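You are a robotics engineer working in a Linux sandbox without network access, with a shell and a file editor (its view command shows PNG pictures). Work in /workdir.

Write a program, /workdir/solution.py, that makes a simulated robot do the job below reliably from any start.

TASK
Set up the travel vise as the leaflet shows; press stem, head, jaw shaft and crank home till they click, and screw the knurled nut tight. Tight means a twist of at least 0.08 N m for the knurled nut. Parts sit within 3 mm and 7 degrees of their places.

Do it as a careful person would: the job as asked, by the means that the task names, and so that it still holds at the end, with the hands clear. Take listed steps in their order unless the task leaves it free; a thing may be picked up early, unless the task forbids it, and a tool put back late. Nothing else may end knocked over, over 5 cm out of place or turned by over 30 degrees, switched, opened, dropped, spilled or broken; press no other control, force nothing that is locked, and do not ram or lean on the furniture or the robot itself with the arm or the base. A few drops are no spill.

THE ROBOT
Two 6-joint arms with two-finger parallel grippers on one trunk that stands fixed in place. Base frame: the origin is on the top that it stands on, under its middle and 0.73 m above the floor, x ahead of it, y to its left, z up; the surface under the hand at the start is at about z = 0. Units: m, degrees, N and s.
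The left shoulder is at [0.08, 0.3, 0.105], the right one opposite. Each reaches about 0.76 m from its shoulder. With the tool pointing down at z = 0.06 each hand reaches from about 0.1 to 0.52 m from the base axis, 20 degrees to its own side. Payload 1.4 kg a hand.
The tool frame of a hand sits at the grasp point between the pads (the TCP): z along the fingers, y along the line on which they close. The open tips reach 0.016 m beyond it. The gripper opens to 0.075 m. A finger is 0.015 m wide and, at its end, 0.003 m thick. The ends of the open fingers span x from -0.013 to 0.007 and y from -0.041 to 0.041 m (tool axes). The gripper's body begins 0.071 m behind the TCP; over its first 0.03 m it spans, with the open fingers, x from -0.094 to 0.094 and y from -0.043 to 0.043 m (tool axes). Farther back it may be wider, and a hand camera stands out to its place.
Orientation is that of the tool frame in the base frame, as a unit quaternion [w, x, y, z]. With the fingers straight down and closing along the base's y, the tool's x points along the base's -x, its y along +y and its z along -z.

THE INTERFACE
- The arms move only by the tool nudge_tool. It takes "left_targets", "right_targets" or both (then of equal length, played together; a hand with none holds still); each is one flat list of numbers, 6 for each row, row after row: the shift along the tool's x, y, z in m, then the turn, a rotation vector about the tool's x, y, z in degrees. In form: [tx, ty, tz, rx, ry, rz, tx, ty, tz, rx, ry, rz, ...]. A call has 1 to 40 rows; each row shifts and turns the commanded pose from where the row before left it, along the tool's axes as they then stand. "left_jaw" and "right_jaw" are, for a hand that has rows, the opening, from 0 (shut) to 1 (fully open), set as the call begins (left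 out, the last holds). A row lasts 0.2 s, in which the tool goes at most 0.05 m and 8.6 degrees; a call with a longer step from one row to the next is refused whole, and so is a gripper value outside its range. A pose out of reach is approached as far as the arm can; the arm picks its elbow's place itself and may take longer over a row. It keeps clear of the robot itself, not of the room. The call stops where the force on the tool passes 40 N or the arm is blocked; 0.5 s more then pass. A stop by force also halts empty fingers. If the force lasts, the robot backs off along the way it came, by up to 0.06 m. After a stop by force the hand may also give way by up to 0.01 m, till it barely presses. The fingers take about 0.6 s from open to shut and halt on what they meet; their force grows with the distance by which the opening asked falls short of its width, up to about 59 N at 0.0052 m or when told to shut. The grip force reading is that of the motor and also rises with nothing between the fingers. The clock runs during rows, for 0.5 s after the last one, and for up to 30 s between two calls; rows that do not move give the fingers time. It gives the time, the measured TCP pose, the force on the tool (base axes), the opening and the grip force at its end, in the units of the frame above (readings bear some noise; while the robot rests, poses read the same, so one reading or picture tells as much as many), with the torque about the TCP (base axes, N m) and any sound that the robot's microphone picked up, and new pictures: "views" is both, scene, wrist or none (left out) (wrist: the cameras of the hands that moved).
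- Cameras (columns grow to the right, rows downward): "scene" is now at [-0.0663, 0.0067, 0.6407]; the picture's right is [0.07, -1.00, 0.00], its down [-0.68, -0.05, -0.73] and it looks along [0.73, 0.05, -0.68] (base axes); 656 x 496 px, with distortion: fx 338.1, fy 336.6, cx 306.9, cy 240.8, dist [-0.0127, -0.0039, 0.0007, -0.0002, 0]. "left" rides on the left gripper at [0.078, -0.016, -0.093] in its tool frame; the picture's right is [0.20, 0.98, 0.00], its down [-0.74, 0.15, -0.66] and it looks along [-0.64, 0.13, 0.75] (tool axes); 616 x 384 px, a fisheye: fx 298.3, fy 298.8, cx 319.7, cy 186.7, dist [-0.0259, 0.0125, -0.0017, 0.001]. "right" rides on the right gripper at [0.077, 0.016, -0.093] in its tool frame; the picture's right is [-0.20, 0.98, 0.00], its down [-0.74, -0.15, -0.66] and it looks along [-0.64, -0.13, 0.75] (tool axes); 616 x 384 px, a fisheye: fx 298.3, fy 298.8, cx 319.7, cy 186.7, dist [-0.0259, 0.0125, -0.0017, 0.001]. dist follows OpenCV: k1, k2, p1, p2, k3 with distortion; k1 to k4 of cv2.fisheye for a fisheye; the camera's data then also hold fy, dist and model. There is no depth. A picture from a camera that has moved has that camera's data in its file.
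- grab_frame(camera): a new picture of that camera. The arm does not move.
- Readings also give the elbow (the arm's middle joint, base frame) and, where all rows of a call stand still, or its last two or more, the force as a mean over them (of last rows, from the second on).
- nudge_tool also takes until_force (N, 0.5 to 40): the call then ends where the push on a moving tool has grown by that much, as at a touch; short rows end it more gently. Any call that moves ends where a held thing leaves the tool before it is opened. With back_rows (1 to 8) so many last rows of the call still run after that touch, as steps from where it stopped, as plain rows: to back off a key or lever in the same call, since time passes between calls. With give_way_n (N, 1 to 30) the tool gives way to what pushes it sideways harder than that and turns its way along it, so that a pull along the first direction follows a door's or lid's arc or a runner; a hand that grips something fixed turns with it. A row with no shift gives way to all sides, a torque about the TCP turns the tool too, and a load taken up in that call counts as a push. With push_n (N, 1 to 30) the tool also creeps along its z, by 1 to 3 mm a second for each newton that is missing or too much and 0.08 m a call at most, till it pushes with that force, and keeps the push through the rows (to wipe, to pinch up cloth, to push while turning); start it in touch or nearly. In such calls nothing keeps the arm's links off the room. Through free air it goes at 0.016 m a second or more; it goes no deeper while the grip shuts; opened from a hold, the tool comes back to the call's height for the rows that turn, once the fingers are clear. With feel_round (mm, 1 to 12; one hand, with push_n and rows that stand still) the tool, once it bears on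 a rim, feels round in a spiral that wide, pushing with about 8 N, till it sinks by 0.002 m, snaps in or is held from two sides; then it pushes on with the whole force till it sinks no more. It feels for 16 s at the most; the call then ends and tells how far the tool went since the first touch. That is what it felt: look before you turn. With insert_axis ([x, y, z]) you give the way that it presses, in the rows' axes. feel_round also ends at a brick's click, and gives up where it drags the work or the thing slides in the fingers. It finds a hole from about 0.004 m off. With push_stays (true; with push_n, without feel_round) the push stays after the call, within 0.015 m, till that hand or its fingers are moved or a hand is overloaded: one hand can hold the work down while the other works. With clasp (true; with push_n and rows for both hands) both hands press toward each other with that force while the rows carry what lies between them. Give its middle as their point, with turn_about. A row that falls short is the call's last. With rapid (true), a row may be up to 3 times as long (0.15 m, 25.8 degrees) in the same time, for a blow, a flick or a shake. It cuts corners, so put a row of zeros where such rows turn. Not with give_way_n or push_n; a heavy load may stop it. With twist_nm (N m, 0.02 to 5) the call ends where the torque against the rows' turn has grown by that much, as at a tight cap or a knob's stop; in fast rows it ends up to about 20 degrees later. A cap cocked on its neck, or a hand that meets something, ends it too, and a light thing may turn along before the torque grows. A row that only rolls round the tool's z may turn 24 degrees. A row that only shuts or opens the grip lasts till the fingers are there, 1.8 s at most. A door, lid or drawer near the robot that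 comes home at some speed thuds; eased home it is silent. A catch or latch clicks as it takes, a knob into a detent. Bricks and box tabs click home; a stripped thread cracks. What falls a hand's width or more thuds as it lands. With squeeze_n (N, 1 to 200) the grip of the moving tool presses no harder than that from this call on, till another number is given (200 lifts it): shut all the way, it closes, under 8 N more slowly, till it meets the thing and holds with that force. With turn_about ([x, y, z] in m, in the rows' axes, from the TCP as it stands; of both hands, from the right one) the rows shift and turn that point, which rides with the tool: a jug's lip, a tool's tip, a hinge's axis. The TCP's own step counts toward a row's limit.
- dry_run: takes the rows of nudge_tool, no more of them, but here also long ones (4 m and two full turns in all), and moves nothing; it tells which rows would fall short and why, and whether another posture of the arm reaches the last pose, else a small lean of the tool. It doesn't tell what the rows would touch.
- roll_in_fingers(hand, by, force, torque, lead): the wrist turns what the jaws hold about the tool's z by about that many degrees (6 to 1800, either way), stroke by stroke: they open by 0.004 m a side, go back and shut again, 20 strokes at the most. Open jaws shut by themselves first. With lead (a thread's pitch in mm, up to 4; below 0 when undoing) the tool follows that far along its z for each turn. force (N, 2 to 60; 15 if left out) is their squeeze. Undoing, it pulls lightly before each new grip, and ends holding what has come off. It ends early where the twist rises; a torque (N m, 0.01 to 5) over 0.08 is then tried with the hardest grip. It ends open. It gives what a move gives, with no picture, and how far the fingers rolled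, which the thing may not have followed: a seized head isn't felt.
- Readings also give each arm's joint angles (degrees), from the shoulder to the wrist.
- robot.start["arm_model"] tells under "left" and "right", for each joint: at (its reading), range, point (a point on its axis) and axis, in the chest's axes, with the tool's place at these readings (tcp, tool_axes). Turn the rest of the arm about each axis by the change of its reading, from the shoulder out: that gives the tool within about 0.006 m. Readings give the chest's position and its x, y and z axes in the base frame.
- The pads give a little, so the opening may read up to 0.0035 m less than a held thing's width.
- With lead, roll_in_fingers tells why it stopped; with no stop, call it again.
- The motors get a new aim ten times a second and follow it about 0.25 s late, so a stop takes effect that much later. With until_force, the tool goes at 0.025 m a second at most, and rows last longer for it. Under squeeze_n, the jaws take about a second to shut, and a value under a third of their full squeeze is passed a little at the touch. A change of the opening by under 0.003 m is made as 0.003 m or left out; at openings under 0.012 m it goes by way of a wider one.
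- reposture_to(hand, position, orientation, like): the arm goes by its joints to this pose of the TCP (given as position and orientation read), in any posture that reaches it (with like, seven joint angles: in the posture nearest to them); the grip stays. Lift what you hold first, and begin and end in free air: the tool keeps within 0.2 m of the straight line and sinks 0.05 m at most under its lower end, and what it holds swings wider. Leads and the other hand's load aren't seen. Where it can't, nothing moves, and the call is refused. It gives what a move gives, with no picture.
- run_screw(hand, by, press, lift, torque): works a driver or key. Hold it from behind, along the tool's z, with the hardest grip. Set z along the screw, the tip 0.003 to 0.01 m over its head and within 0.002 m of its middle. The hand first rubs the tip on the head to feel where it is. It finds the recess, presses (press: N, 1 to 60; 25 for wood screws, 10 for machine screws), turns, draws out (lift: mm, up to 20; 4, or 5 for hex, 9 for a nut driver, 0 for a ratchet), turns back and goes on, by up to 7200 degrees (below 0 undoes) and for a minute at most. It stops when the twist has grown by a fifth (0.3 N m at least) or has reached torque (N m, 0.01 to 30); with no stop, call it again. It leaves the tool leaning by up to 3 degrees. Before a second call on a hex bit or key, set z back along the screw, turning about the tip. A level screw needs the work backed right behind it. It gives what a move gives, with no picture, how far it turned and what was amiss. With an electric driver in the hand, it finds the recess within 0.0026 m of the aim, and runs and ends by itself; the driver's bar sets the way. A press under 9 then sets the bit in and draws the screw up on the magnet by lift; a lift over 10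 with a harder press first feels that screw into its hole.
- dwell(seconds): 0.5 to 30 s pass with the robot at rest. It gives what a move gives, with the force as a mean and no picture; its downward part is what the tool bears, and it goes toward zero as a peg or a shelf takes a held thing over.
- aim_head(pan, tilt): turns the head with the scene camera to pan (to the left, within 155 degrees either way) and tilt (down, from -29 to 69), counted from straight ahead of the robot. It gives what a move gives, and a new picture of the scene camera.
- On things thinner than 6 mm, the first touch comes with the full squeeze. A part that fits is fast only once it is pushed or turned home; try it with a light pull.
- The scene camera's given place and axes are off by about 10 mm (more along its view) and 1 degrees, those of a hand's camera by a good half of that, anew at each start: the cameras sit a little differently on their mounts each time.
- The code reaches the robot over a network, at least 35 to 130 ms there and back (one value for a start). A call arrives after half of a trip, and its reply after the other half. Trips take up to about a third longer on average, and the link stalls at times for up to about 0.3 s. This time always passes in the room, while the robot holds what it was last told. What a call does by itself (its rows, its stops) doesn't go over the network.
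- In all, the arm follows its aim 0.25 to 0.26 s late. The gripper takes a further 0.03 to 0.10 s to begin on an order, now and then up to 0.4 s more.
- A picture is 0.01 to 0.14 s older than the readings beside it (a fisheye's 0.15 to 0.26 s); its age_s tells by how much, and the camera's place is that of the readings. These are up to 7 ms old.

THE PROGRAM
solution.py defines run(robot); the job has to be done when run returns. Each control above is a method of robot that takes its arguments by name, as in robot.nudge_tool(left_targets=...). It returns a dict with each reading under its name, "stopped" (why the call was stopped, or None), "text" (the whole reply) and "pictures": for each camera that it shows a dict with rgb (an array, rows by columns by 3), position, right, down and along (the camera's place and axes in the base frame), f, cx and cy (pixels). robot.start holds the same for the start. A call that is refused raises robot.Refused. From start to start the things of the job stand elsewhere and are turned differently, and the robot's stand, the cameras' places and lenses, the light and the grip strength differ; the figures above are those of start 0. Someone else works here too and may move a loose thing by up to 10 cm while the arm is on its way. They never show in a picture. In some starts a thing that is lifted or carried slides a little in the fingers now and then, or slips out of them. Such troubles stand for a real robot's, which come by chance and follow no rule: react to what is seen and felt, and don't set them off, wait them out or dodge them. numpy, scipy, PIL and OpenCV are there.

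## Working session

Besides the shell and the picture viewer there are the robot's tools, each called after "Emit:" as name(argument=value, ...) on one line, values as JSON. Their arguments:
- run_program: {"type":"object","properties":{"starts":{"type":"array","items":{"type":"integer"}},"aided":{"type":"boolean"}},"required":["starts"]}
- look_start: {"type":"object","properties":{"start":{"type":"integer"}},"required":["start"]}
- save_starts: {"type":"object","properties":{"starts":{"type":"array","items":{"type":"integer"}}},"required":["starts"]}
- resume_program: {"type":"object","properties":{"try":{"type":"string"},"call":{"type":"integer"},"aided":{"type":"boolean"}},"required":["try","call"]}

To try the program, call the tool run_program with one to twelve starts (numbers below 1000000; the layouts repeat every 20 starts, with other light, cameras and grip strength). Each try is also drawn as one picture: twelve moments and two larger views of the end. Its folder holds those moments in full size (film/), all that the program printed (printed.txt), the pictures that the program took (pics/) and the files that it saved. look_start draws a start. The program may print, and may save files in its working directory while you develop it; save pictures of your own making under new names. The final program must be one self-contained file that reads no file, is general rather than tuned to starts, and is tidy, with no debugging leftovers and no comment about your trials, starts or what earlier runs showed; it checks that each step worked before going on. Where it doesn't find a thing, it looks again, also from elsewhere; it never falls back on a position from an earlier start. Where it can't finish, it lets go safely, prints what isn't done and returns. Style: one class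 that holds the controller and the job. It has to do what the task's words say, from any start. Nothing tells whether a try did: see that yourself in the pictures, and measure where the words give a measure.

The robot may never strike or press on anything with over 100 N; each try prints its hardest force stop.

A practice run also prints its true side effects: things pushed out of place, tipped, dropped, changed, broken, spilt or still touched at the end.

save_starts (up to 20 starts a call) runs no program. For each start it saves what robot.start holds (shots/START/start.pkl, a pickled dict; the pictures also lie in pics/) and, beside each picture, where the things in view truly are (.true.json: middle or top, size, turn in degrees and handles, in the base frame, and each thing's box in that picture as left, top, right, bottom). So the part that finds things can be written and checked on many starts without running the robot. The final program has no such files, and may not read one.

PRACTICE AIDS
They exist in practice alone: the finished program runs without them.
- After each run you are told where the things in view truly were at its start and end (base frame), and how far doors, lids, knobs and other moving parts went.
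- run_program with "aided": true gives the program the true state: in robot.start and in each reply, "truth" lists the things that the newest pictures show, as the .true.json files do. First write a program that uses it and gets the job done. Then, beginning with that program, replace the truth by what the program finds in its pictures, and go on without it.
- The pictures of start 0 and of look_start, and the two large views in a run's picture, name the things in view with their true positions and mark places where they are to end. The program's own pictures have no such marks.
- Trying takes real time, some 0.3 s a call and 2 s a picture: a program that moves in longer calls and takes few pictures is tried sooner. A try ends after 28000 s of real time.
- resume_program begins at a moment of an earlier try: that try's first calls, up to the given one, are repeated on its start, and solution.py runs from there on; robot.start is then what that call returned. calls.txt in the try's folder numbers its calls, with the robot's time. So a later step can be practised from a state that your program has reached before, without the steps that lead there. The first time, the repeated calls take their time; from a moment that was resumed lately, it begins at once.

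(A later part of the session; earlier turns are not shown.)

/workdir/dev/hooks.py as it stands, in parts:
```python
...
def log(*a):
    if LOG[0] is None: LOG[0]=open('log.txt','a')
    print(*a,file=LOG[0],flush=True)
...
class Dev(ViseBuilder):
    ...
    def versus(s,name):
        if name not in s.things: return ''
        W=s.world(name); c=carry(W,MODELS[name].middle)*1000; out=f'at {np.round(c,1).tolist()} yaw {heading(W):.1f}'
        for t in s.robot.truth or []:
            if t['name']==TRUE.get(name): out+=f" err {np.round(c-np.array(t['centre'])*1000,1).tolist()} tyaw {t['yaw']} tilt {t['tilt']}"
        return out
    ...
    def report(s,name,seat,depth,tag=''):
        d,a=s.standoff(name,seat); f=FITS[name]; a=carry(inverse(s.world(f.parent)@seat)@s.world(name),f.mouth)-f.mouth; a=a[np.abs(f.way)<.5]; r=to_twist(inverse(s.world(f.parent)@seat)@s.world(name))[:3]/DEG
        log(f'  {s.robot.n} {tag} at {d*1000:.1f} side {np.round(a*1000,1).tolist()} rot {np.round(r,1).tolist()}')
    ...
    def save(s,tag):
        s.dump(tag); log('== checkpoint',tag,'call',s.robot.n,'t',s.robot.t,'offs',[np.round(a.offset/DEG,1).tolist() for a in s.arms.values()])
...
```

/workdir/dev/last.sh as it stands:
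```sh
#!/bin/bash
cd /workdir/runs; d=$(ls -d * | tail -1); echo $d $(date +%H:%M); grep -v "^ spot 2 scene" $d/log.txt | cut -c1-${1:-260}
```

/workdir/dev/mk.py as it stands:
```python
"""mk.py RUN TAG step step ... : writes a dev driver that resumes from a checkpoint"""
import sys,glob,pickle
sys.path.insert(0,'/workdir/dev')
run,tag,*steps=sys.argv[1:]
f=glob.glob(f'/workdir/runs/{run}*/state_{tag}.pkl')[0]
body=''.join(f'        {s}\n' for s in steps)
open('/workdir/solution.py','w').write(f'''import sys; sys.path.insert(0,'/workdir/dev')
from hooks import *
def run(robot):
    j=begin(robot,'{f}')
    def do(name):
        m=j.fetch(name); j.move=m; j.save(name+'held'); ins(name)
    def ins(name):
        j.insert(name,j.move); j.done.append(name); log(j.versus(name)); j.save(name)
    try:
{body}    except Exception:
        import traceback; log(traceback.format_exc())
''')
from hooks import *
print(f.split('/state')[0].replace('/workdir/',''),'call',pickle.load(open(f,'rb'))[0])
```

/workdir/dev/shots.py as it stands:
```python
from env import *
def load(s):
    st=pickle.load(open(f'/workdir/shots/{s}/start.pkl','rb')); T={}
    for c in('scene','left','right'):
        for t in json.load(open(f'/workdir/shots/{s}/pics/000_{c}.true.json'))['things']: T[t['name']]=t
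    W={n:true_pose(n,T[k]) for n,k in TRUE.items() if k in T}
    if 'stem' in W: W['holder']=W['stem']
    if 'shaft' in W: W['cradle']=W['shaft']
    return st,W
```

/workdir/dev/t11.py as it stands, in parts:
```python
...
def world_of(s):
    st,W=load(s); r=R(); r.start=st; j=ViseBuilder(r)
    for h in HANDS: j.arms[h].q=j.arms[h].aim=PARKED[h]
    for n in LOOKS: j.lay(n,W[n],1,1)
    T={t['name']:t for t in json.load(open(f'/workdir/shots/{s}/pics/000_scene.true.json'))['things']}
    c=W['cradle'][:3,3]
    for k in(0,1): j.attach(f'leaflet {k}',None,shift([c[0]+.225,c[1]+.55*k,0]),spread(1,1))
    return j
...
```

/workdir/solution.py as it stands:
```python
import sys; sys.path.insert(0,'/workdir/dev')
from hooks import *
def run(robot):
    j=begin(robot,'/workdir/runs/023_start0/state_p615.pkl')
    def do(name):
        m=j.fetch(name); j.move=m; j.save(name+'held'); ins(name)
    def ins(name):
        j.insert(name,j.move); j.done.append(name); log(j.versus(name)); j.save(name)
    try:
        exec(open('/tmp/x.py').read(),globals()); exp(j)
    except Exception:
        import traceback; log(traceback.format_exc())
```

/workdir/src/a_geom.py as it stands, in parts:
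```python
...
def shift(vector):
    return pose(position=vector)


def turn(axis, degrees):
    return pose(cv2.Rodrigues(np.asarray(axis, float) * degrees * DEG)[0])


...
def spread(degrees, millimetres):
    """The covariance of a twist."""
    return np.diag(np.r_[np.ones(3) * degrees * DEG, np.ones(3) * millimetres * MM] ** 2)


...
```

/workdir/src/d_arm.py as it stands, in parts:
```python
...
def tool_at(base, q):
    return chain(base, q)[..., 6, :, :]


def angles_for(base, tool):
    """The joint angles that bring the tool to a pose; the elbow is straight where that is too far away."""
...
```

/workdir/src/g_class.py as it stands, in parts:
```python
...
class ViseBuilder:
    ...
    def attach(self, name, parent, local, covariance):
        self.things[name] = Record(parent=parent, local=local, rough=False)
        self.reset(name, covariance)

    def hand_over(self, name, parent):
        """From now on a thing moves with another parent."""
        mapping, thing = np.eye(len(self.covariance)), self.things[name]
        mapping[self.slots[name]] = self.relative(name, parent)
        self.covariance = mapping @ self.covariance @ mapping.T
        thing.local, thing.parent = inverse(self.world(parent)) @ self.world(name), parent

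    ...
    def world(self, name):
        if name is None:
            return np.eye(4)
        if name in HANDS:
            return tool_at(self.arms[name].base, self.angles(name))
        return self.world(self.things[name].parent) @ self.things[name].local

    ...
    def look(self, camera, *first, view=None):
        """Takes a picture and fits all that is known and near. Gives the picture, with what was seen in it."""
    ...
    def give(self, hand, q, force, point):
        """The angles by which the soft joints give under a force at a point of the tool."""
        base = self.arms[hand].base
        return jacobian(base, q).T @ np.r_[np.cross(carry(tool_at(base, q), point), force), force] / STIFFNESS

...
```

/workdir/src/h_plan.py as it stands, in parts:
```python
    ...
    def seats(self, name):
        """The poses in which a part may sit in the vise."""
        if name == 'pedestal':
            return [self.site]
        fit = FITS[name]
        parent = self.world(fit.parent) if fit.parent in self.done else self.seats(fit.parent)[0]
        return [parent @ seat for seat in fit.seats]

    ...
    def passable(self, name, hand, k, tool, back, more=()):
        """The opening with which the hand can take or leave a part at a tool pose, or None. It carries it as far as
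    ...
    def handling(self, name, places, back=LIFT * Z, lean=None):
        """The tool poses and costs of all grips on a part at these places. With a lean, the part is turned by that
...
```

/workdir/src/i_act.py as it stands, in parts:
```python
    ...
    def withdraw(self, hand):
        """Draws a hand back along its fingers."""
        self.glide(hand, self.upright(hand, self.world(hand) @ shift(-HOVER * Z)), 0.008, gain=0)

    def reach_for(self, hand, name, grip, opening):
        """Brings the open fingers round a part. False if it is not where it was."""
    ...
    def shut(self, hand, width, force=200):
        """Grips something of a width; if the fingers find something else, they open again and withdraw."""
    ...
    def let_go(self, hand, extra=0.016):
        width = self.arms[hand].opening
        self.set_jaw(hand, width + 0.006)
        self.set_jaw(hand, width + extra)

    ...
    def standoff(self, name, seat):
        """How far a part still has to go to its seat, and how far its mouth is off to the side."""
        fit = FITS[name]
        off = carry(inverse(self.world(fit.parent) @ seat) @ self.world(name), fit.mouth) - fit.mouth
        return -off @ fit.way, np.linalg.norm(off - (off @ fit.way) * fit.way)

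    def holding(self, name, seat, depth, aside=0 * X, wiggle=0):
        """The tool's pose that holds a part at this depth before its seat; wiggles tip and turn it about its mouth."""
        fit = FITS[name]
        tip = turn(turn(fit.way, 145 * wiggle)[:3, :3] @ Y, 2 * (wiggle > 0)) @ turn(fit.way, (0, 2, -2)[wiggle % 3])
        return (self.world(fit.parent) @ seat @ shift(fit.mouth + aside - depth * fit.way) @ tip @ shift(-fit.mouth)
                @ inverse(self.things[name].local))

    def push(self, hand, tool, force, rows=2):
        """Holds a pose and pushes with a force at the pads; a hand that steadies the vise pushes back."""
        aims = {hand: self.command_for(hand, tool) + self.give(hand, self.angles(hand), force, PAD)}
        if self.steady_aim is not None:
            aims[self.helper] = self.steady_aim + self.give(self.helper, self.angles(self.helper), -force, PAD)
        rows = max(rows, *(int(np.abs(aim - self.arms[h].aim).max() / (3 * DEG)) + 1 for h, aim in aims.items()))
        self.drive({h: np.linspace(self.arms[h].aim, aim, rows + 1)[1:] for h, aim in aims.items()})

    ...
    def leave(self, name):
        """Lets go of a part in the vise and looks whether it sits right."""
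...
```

Emit:
resume_program(try="runs/023_start0", call=615, aided=true)

```text
start 0: the program ran to its end; ended at 724 s after 26 calls; force stops 0; side effects: tv head is still touched; tv shaft is still touched; picture: runs/024_start0/film.png
truly, at the start (base frame, m): vise pedestal middle [0.458, -0.019, 0.016], turned -177.0 degrees; brass sleeve middle [0.467, 0.079, 0.018], turned -114.0 degrees; bobbin rest middle [0.292, 0.137, 0.023], turned 70.0 degrees; sight screen middle [0.45, -0.23, 0.033], turned 129.0 degrees; square stem middle [0.485, 0.17, 0.06], turned -90.0 degrees; vise head middle [0.345, -0.186, 0.011], turned -93.0 degrees; jaw shaft middle [0.305, -0.03, 0.024], turned 90.0 degrees; rotary crank middle [0.421, 0.211, 0.008], turned 131.0 degrees; knurled nut middle [0.373, -0.12, 0.007], turned -169.0 degrees; sun gear middle [0.39, 0.315, 0.021], turned -80.0 degrees; crank knob middle [0.318, 0.312, 0.01], turned -90.0 degrees; planet gear middle [0.475, 0.325, 0.006], turned -67.0 degrees; planet gear middle [0.405, 0.39, 0.006], turned -44.0 degrees; crank arm middle [0.314, 0.397, 0.009], turned -102.0 degrees; planet gear middle [0.485, 0.405, 0.006], turned -90.0 degrees; pin cap middle [0.303, 0.49, 0.006], turned -90.0 degrees
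truly, at the end (base frame, m): vise pedestal middle [0.179, -0.073, 0.016], turned -88.0 degrees; brass sleeve middle [0.178, -0.038, 0.05], turned -178.0 degrees; bobbin rest middle [0.18, -0.102, 0.089], turned -88.0 degrees; sight screen middle [0.198, -0.093, 0.113], turned -88.0 degrees; square stem middle [0.177, -0.038, 0.066], turned -178.0 degrees; vise head middle [0.177, -0.037, 0.129], turned 92.0 degrees; jaw shaft middle [0.178, -0.069, 0.135], turned -55.0 degrees; rotary crank middle [0.421, 0.211, 0.008], turned 131.0 degrees; knurled nut middle [0.373, -0.12, 0.007], turned -169.0 degrees; sun gear middle [0.39, 0.315, 0.021], turned -80.0 degrees
```

```bash
cd /workdir; dev/last.sh 330 | grep -v "^  File\|^    "
```

```text
024_start0 00:23
  626 feed 38.5 34.3 30.9 27.4 23.1 18.7 14.1 9.6 5.7 2.9 -0.2 at -0.2 side [-1.3, 0.1] rot [0.3, -0.2, -0.1]
 look 627 r pede 83 d0.9,0.2; scre 74 d0.7,0.1; rest 73 d0.6,0.0; shaf 73; head 60; slee 73  
 look 628 l scre 64; rest 72; stem 71; head 66  
  628  at 0.2 side [-0.5, 0.5] rot [0.3, -0.1, -0.1]
== checkpoint shaftin call 628 t 707.4 offs [[-0.3, 0.8, -0.3, 2.3, -2.5, -2.4], [0.1, 0.7, -0.7, 2.1, 0.4, -1.6]]
2 -1.7 R [4.31 0.34 0.41] L [-1.73 -0.83 -1.31] dq [ 1.1 -0.1 -0.2 -3.3 -0.7  0.9] L [-0.2 -0.8  0.4 -1.   0.3 -0.1] 17mm [171.26 -27.07 138.41]
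4 -2.4 R [ 4.78 -0.58 -0.49] L [-2.73 -0.79 -1.01] dq [ 1.1 -0.  -0.6 -5.4 -2.   0.7] L [-0.3 -0.9  0.1 -2.1  0.1 -0.2] 28mm [170.28 -27.51 138.12]
6 -3.3 R [ 8.05  1.11 -0.87] L [-6.18  0.73 -0.21] dq [ 1.4 -0.1 -0.7 -7.5 -2.8  1. ] L [-0.4 -0.9 -0.1 -3.4  0.4 -0.1] 38mm [170.09 -27.91 138.32]
8 -3.7 R [ 9.15  0.89 -3.97] L [-6.    0.03 -0.81] dq [ 1.5 -0.2 -0.9 -9.7 -3.9  1. ] L [-0.4 -0.8 -0.3 -4.7  0.8 -0.2] 49mm [170.21 -27.91 138.52]
10 -4.2 R [ 9.43  0.37 -2.97] L [-9.62 -0.42 -3.03] dq [  1.7  -0.2  -1.1 -12.   -4.9   0.9] L [-0.5 -0.7 -0.7 -5.8  1.  -0.2] 61mm [170.13 -28.23 138.71]
12 -4.6 R [ 9.32  0.16 -1.28] L [-9.78  0.67 -0.62] dq [  2.   -0.1  -1.6 -13.9  -5.7   0.9] L [-0.7 -0.7 -1.  -6.9  1.  -0.2] 72mm [170.14 -28.26 138.82]
14 -5.3 R [15.05  0.94 -1.16] L [-13.21   0.09   1.47] dq [  2.3  -0.2  -1.7 -16.2  -6.5   1.2] L [-1.  -0.8 -1.3 -7.9  0.9 -0.2] 83mm [170.55 -28.29 138.73]
16 -6.0 R [16.61 -0.1  -3.06] L [-13.36   1.21  -1.62] dq [  2.    0.   -2.1 -18.2  -8.    0.9] L [-1.1 -0.7 -1.6 -9.   1.1 -0.2] 94mm [170.47 -28.41 139.03]
18 -6.6 R [18.55  0.92 -2.25] L [-16.28   0.63  -3.04] dq [  2.3   0.   -2.5 -20.3  -8.8   0.9] L [ -1.2  -0.6  -1.8 -10.4   1.4  -0.3] 105mm [170.57 -28.5  139.23]
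20 -7.2 R [17.97  1.44 -2.05] L [-16.33   2.03  -1.83] dq [  2.3   0.2  -2.8 -22.5  -9.9   0.8] L [ -1.3  -0.6  -2.  -11.6   1.6  -0.4] 116mm [170.59 -28.81 139.52]
22 -7.7 R [20.56  1.14 -1.64] L [-20.21  -0.03  -1.95] dq [  2.7   0.2  -3.2 -24.5 -10.6   1. ] L [ -1.5  -0.6  -2.2 -12.9   1.7  -0.4] 127mm [170.79 -28.81 139.62]
24 -8.4 R [23.   -0.74 -3.55] L [-20.38   0.77  -1.44] dq [  2.8   0.2  -3.4 -26.7 -11.6   1. ] L [ -1.6  -0.5  -2.5 -14.    2.   -0.4] 138mm [170.8  -29.02 139.81]
   # 641 nudge_tool stopped in row 3 (right hand): the arm was blocked; the commanded pose is now the measured one stopped in row 3 (right hand): the arm was blocked; the commanded pose is now the measured one
Traceback (most recent call last):
RuntimeError: stopped in row 3 (right hand): the arm was blocked; the commanded pose is now the measured one
```

```bash
cd /workdir; cat > dev/t17.py <<'E'
from t11 import *
j=world_of(0)
for n in list(j.things):
    if n not in EYES.values() and 'leaf' not in n: del j.things[n]
def tilt(T):
    z=j.site[:3,:3].T@T[:3,2]; x=j.site[:3,:3].T@T[:3,0]; y=j.site[:3,:3].T@T[:3,1]
    return f"{np.degrees(np.arctan2(z[0],-z[2])):.0f}{'d' if (x[0]*z[2]-x[2]*z[0])>0 else 'u'}"
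def cap(hand,T):
    b=j.arms[hand].base; q=angles_for(b,T); g=j.give(hand,q,j.site[:3,0],PAD)
    return min(26*DEG/np.abs(g).max(), .135/np.linalg.norm(tool_at(b,q+g)[:3,3]-T[:3,3]))
def ok(name,hand,place,back,lim):
    G=GRIPS[name]; H=j.handling(name,place[None],back); c=H.costs[0,HANDS.index(hand)]; out={}
    for k in np.nonzero(np.isfinite(c))[0]:
        T=H.tools[0,k]
        if abs(T[:3,1]@j.site[:3,1])<.99 or G.costs[k]>0 or abs(T[:3,2]@j.site[:3,0])<np.sin(lim*DEG): continue
        if j.passable(name,hand,k,T,back): out[tilt(T)]=f'{tilt(T)}:{cap(hand,T):.0f}'+(f'({c[k]:.1f})' if c[k]>.45 else '')
    return ' '.join(out.values())
for x,y,yaw in eval(sys.argv[1]):
    j.site=shift([x,y,0])@turn(Z,yaw); j.lay('pedestal',j.site,1,1); j.done=['pedestal']
    for n in ('shaft','crank'): j.things.pop(n,0)
    for n in ('stem','sleeve','rest','screen','head'): j.attach(n,FITS[n].parent,FITS[n].seats[0],spread(1,1)); j.done.append(n)
    out=f'{x} {y} {yaw}'
    for name,hand,lim in (('shaft','right',25),('crank','left',55)):
        f=FITS[name]; seat=j.seats(name)[0]; back=seat[:3,:3]@-f.way*(f.travel+.012)
        out+=' | '+ok(name,hand,seat,back,lim)
        j.attach(name,f.parent,f.seats[0],spread(1,1)); j.done.append(name)
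    print(out)
E
cd dev; python t17.py "itertools.product((.16,.2),(-.06,0),(-90,-75,-60,-45,-30))"
```

```text
0.16 -0.06 -90 | -30u:22 | 90d:78(1.7) 80d:51 70d:38 60d:30
0.16 -0.06 -75 | -50u:37 -40u:34 -30u:28 | 80d:42 70d:32 60d:27
0.16 -0.06 -60 | -40u:29 -30u:28 | 80d:50 70d:37 60d:30
0.16 -0.06 -45 |  | 
0.16 -0.06 -30 |  | 
0.16 0 -90 | -50u:27 -40u:23 -30u:21 | 80d:69(0.6) 70d:45 60d:33
0.16 0 -75 | -50u:36 -40u:29 -30u:25 | 80d:51(1.9) 70d:36(0.6) 60d:28
0.16 0 -60 | -50u:34 -40u:31 -30u:30 | 80d:58(1.3) 70d:39 60d:30
0.16 0 -45 | -40u:28 -30u:27 | 80d:90 70d:56 60d:40
0.16 0 -30 |  | 
0.2 -0.06 -90 | -50u:38 -40u:30 -30u:25 | 90d:89(1.3) 80d:58 70d:42 60d:32
0.2 -0.06 -75 | -50u:34 -40u:32 -30u:31 | 90d:63(1.7) 80d:43 70d:33 60d:27
0.2 -0.06 -60 | -40u:28(0.5) -30u:27 | 90d:65(1.7) 80d:44 70d:33 60d:27
0.2 -0.06 -45 |  | 60d:34
0.2 -0.06 -30 | 30d:26(0.6) | 
0.2 0 -90 | -50u:30 -40u:25 -30u:23 | 90d:137(1.9) 80d:81 70d:51 60d:37
0.2 0 -75 | -50u:38 -40u:31 -30u:27 | 80d:52(0.8) 70d:37 60d:29
0.2 0 -60 | -50u:32 -40u:30 -30u:29 | 80d:48(1.1) 70d:35 60d:28
0.2 0 -45 | -30u:26(0.6) | 80d:69 70d:45 60d:34
0.2 0 -30 |  | 
```

```bash
cd /workdir; cat > /tmp/x.py <<'E'
def exp(j):
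    name='shaft'; seat=FITS[name].seats[0]; hand='right'
    H=j.world('head')[:3,:3]; way=H@-X
    j.let_go(hand); j.attach(name,'head',seat@shift(4*MM*X),spread(1,[3,.3,.3])); j.withdraw(hand); j.look(hand,name); j.report(name,seat,0); log(j.versus(name),j.versus('head'))
    G=GRIPS[name]; st=j.handling(name,j.world(name)[None],0*X); T=st.tools[0]
    for k in np.argsort(-(T[:,:3,2]@way)):
        if np.isfinite(st.costs[0,1,k]) and abs(T[k,2,1])<.1:
            o=j.passable(name,hand,k,T[k],0*X)
            if o: break
    log(k,G.widths[k],np.degrees(np.arcsin(T[k,:3,2]@way)))
    log(j.reach_for(hand,name,G.poses[k],o),j.shut(hand,G.widths[k])); j.hand_over(name,hand); j.report(name,seat,0); j.save('regrip')
    depth=j.standoff(name,seat)[0]
    for force in range(2,40,2):
        j.push(hand,j.holding(name,seat,depth-2*MM),force*way,3)
        a=j.arms[hand]
        log(force,f'{j.standoff(name,seat)[0]*1000:.1f}','R',H.T@j.now['right_force'],'L',H.T@j.now['left_force'],'dq',np.round((a.aim-a.q)/DEG,1),f"{gap(tool_at(a.base,a.aim),tool_at(a.base,a.q))[0]*1000:.0f}mm")
        if name in j.clicked: break
    j.push(hand,j.holding(name,seat,0),0*way,5); j.leave(name); log(j.versus(name),j.versus('head')); j.done.append(name); j.save(name)
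E
python dev/mk.py 024 shaftin "exec(open('/tmp/x.py').read(),globals()); exp(j)"
```

```text
runs/024_start0 call 628
```

Emit:
resume_program(try="runs/024_start0", call=628, aided=true)

```text
start 0: the program ran to its end; ended at 766 s after 49 calls; force stops 0; side effects: none; picture: runs/025_start0/film.png
truly, at the start (base frame, m): vise pedestal middle [0.458, -0.019, 0.016], turned -177.0 degrees; brass sleeve middle [0.467, 0.079, 0.018], turned -114.0 degrees; bobbin rest middle [0.292, 0.137, 0.023], turned 70.0 degrees; sight screen middle [0.45, -0.23, 0.033], turned 129.0 degrees; square stem middle [0.485, 0.17, 0.06], turned -90.0 degrees; vise head middle [0.345, -0.186, 0.011], turned -93.0 degrees; jaw shaft middle [0.305, -0.03, 0.024], turned 90.0 degrees; rotary crank middle [0.421, 0.211, 0.008], turned 131.0 degrees; knurled nut middle [0.373, -0.12, 0.007], turned -169.0 degrees; sun gear middle [0.39, 0.315, 0.021], turned -80.0 degrees; crank knob middle [0.318, 0.312, 0.01], turned -90.0 degrees; planet gear middle [0.475, 0.325, 0.006], turned -67.0 degrees; planet gear middle [0.405, 0.39, 0.006], turned -44.0 degrees; crank arm middle [0.314, 0.397, 0.009], turned -102.0 degrees; planet gear middle [0.485, 0.405, 0.006], turned -90.0 degrees; pin cap middle [0.303, 0.49, 0.006], turned -90.0 degrees
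truly, at the end (base frame, m): vise pedestal middle [0.178, -0.073, 0.016], turned -88.0 degrees; brass sleeve middle [0.177, -0.038, 0.05], turned -178.0 degrees; bobbin rest middle [0.18, -0.102, 0.089], turned -88.0 degrees; sight screen middle [0.198, -0.094, 0.113], turned -88.0 degrees; square stem middle [0.177, -0.038, 0.066], turned -178.0 degrees; vise head middle [0.177, -0.038, 0.129], turned 92.0 degrees; jaw shaft middle [0.178, -0.068, 0.134], turned 49.0 degrees; rotary crank middle [0.421, 0.211, 0.008], turned 131.0 degrees; knurled nut middle [0.373, -0.12, 0.007], turned -169.0 degrees; crank arm middle [0.314, 0.397, 0.009], turned -102.0 degrees; crank knob middle [0.318, 0.312, 0.01], turned -90.0 degrees; pin cap middle [0.303, 0.49, 0.006], turned -90.0 degrees; sun gear middle [0.39, 0.315, 0.021], turned -80.0 degrees; planet gear middle [0.405, 0.39, 0.006], turned -44.0 degrees; pin cap middle [0.299, 0.545, 0.006], turned -90.0 degrees; gear base middle [0.41, 0.54, 0.018], turned -90.0 degrees
```

```bash
cd /workdir; dev/last.sh 330 | grep -v "^  File\|^    "
```

```text
025_start0 00:25
 look 632 r shaf 71 d1.7,0.8; pede 82 d1.0,0.2; scre 75 d0.6,0.1; rest 77; head 63; slee 62  
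  632  at 1.5 side [0.5, 0.4] rot [0.0, 0.5, -0.7]
at [172.3, -66.6, 135.8] yaw -88.9 err [-5.7, 0.4, 1.8] tyaw 54.0 tilt 91 at [171.5, -35.4, 131.1] yaw -88.1 err [-5.5, 2.6, 2.1] tyaw 92.0 tilt 1
102 0.018000000000000002 70.72955018432653
 look 636 r shaf 57 d2.0,0.7; scre 71; rest 60 MISS ['head']
 look 639 r shaf 56; scre 59; rest 58; head 58  
 jaw 647 right 0 -> 17.0 59.0
True True
  647  at 2.1 side [0.6, 0.3] rot [0.0, 0.2, -0.9]
== checkpoint regrip call 647 t 726.8 offs [[-0.3, 0.8, -0.3, 2.3, -2.5, -2.4], [0.1, 0.6, -0.7, 2.1, 0.4, -1.7]]
2 0.3 R [ 4.84 -1.5   2.4 ] L [-0.82 -0.37  0.6 ] dq [ 1.5 -0.6 -0.2 -2.  -0.1  1. ] 9mm
4 0.3 R [ 7.99 -0.4   0.02] L [-2.12 -0.33  1.69] dq [ 1.9 -0.7  0.  -3.  -0.4  1.5] 12mm
6 -0.1 R [ 8.66 -1.32 -0.19] L [-3.3   0.02 -0.01] dq [ 2.  -0.7 -0.1 -3.7 -1.1  1.5] 15mm
8 -0.4 R [7.62 0.51 0.32] L [-5.52 -0.3   0.68] dq [ 2.3 -1.3  0.2 -4.8 -1.5  1.9] 19mm
10 -0.6 R [ 7.07 -1.06 -0.79] L [-6.7   0.15  0.58] dq [ 2.2 -0.8 -0.2 -4.9 -2.5  1.7] 22mm
12 -1.1 R [13.61 -0.   -0.77] L [-11.28   0.82  -0.12] dq [ 2.4 -1.  -0.3 -5.4 -3.   1.5] 25mm
14 -1.3 R [11.72  0.17 -0.67] L [-13.96  -1.36  -2.24] dq [ 2.3 -0.5 -0.6 -5.8 -4.1  1.4] 28mm
16 -1.5 R [12.89 -0.58 -0.97] L [-12.92  -0.41  -1.03] dq [ 2.1 -0.4 -0.7 -6.5 -5.2  1.2] 32mm
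18 -1.8 R [15.2  -0.36 -0.97] L [-16.66   1.43   0.07] dq [ 2.2 -0.6 -0.7 -7.3 -5.9  1.3] 35mm
20 -2.0 R [14.69 -0.54 -1.27] L [-14.77   0.96  -1.43] dq [ 2.5 -0.7 -0.8 -7.9 -6.3  1.3] 38mm
22 -2.1 R [17.05  0.78 -2.15] L [-18.16   1.3   -2.84] dq [ 2.6 -0.6 -1.  -8.5 -7.   1.2] 42mm
24 -2.4 R [17.87  1.63 -0.35] L [-18.68   0.8   -0.24] dq [ 3.  -0.7 -1.  -9.3 -7.3  1.6] 45mm
26 -2.5 R [18.97 -1.29 -2.66] L [-20.47   1.08  -2.14] dq [ 2.9 -0.6 -1.1 -9.7 -8.3  1.2] 48mm
28 -2.9 R [17.66 -1.54 -3.07] L [-22.31   0.05  -1.85] dq [  3.1  -0.9  -1.1 -10.7  -8.8   1.7] 51mm
30 -3.4 R [22.13  0.19 -2.55] L [-23.26   1.2   -3.95] dq [  3.3  -0.9  -1.4 -11.   -9.2   1.2] 54mm
32 -3.8 R [25.15  0.68 -3.83] L [-26.73  -0.29  -1.67] dq [  3.4  -1.1  -1.6 -11.2  -9.8   1.2] 58mm
34 -4.3 R [22.79 -1.02 -4.55] L [-26.41   0.21  -2.46] dq [  3.4  -0.8  -1.4 -12.4 -10.7   1.4] 60mm
36 -4.5 R [24.41 -0.48 -4.54] L [-29.39   0.72  -2.17] dq [  3.6  -1.3  -1.5 -13.  -10.8   2. ] 64mm
38 -4.6 R [26.11 -0.36 -2.94] L [-30.68   0.96  -1.77] dq [  3.9  -1.1  -1.8 -13.2 -11.5   1.1] 66mm
 look 675 l scre 71 d3.4,0.8; rest 69 d0.9,0.1; shaf 83 d0.3,1.7; stem 68; head 67 d0.7,0.3  
 look 677 r shaf 61 d2.2,1.6; scre 75 d1.7,0.2; rest 57; head 64 d0.6,0.2  
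  677 left True at -0.2 side [-0.2, 0.6] rot [-0.1, 0.2, 0.1]
at [171.6, -65.6, 134.9] yaw -88.4 err [-6.4, 2.4, 0.9] tyaw 49.0 tilt 91 at [170.9, -36.1, 129.6] yaw -88.4 err [-6.1, 1.9, 0.6] tyaw 92.0 tilt 1
== checkpoint shaft call 677 t 766.3 offs [[-0.3, 0.8, -0.3, 2.3, -2.5, -2.4], [0.2, 0.5, -0.5, 2.0, 0.4, -1.6]]
```

```bash
cd /workdir; ls; wc -l src/*.py dev/*.py
```

```text
dev
pics
runs
shots
solution.py
src
start0
v
   184 src/a_geom.py
    86 src/b_models.py
   260 src/c_vision.py
    60 src/d_arm.py
   121 src/e_find.py
   105 src/f_grips.py
   480 src/g_class.py
   176 src/h_plan.py
   303 src/i_act.py
    35 dev/cam.py
    33 dev/col.py
    56 dev/dims.py
    25 dev/env.py
    33 dev/fing.py
    36 dev/grid.py
    96 dev/hooks.py
    33 dev/kin.py
    38 dev/lib0.py
    15 dev/m.py
    20 dev/mk.py
     9 dev/shots.py
     6 dev/show.py
    21 dev/t1.py
    23 dev/t10.py
    32 dev/t11.py
     8 dev/t12.py
     6 dev/t13.py
    11 dev/t14.py
    11 dev/t15.py
     4 dev/t16.py
    27 dev/t17.py
    18 dev/t18.py
    14 dev/t2.py
    47 dev/t3.py
    22 dev/t4.py
    47 dev/t5.py
    67 dev/t6.py
    16 dev/t7.py
    22 dev/t8.py
    19 dev/t9.py
  2625 total
```

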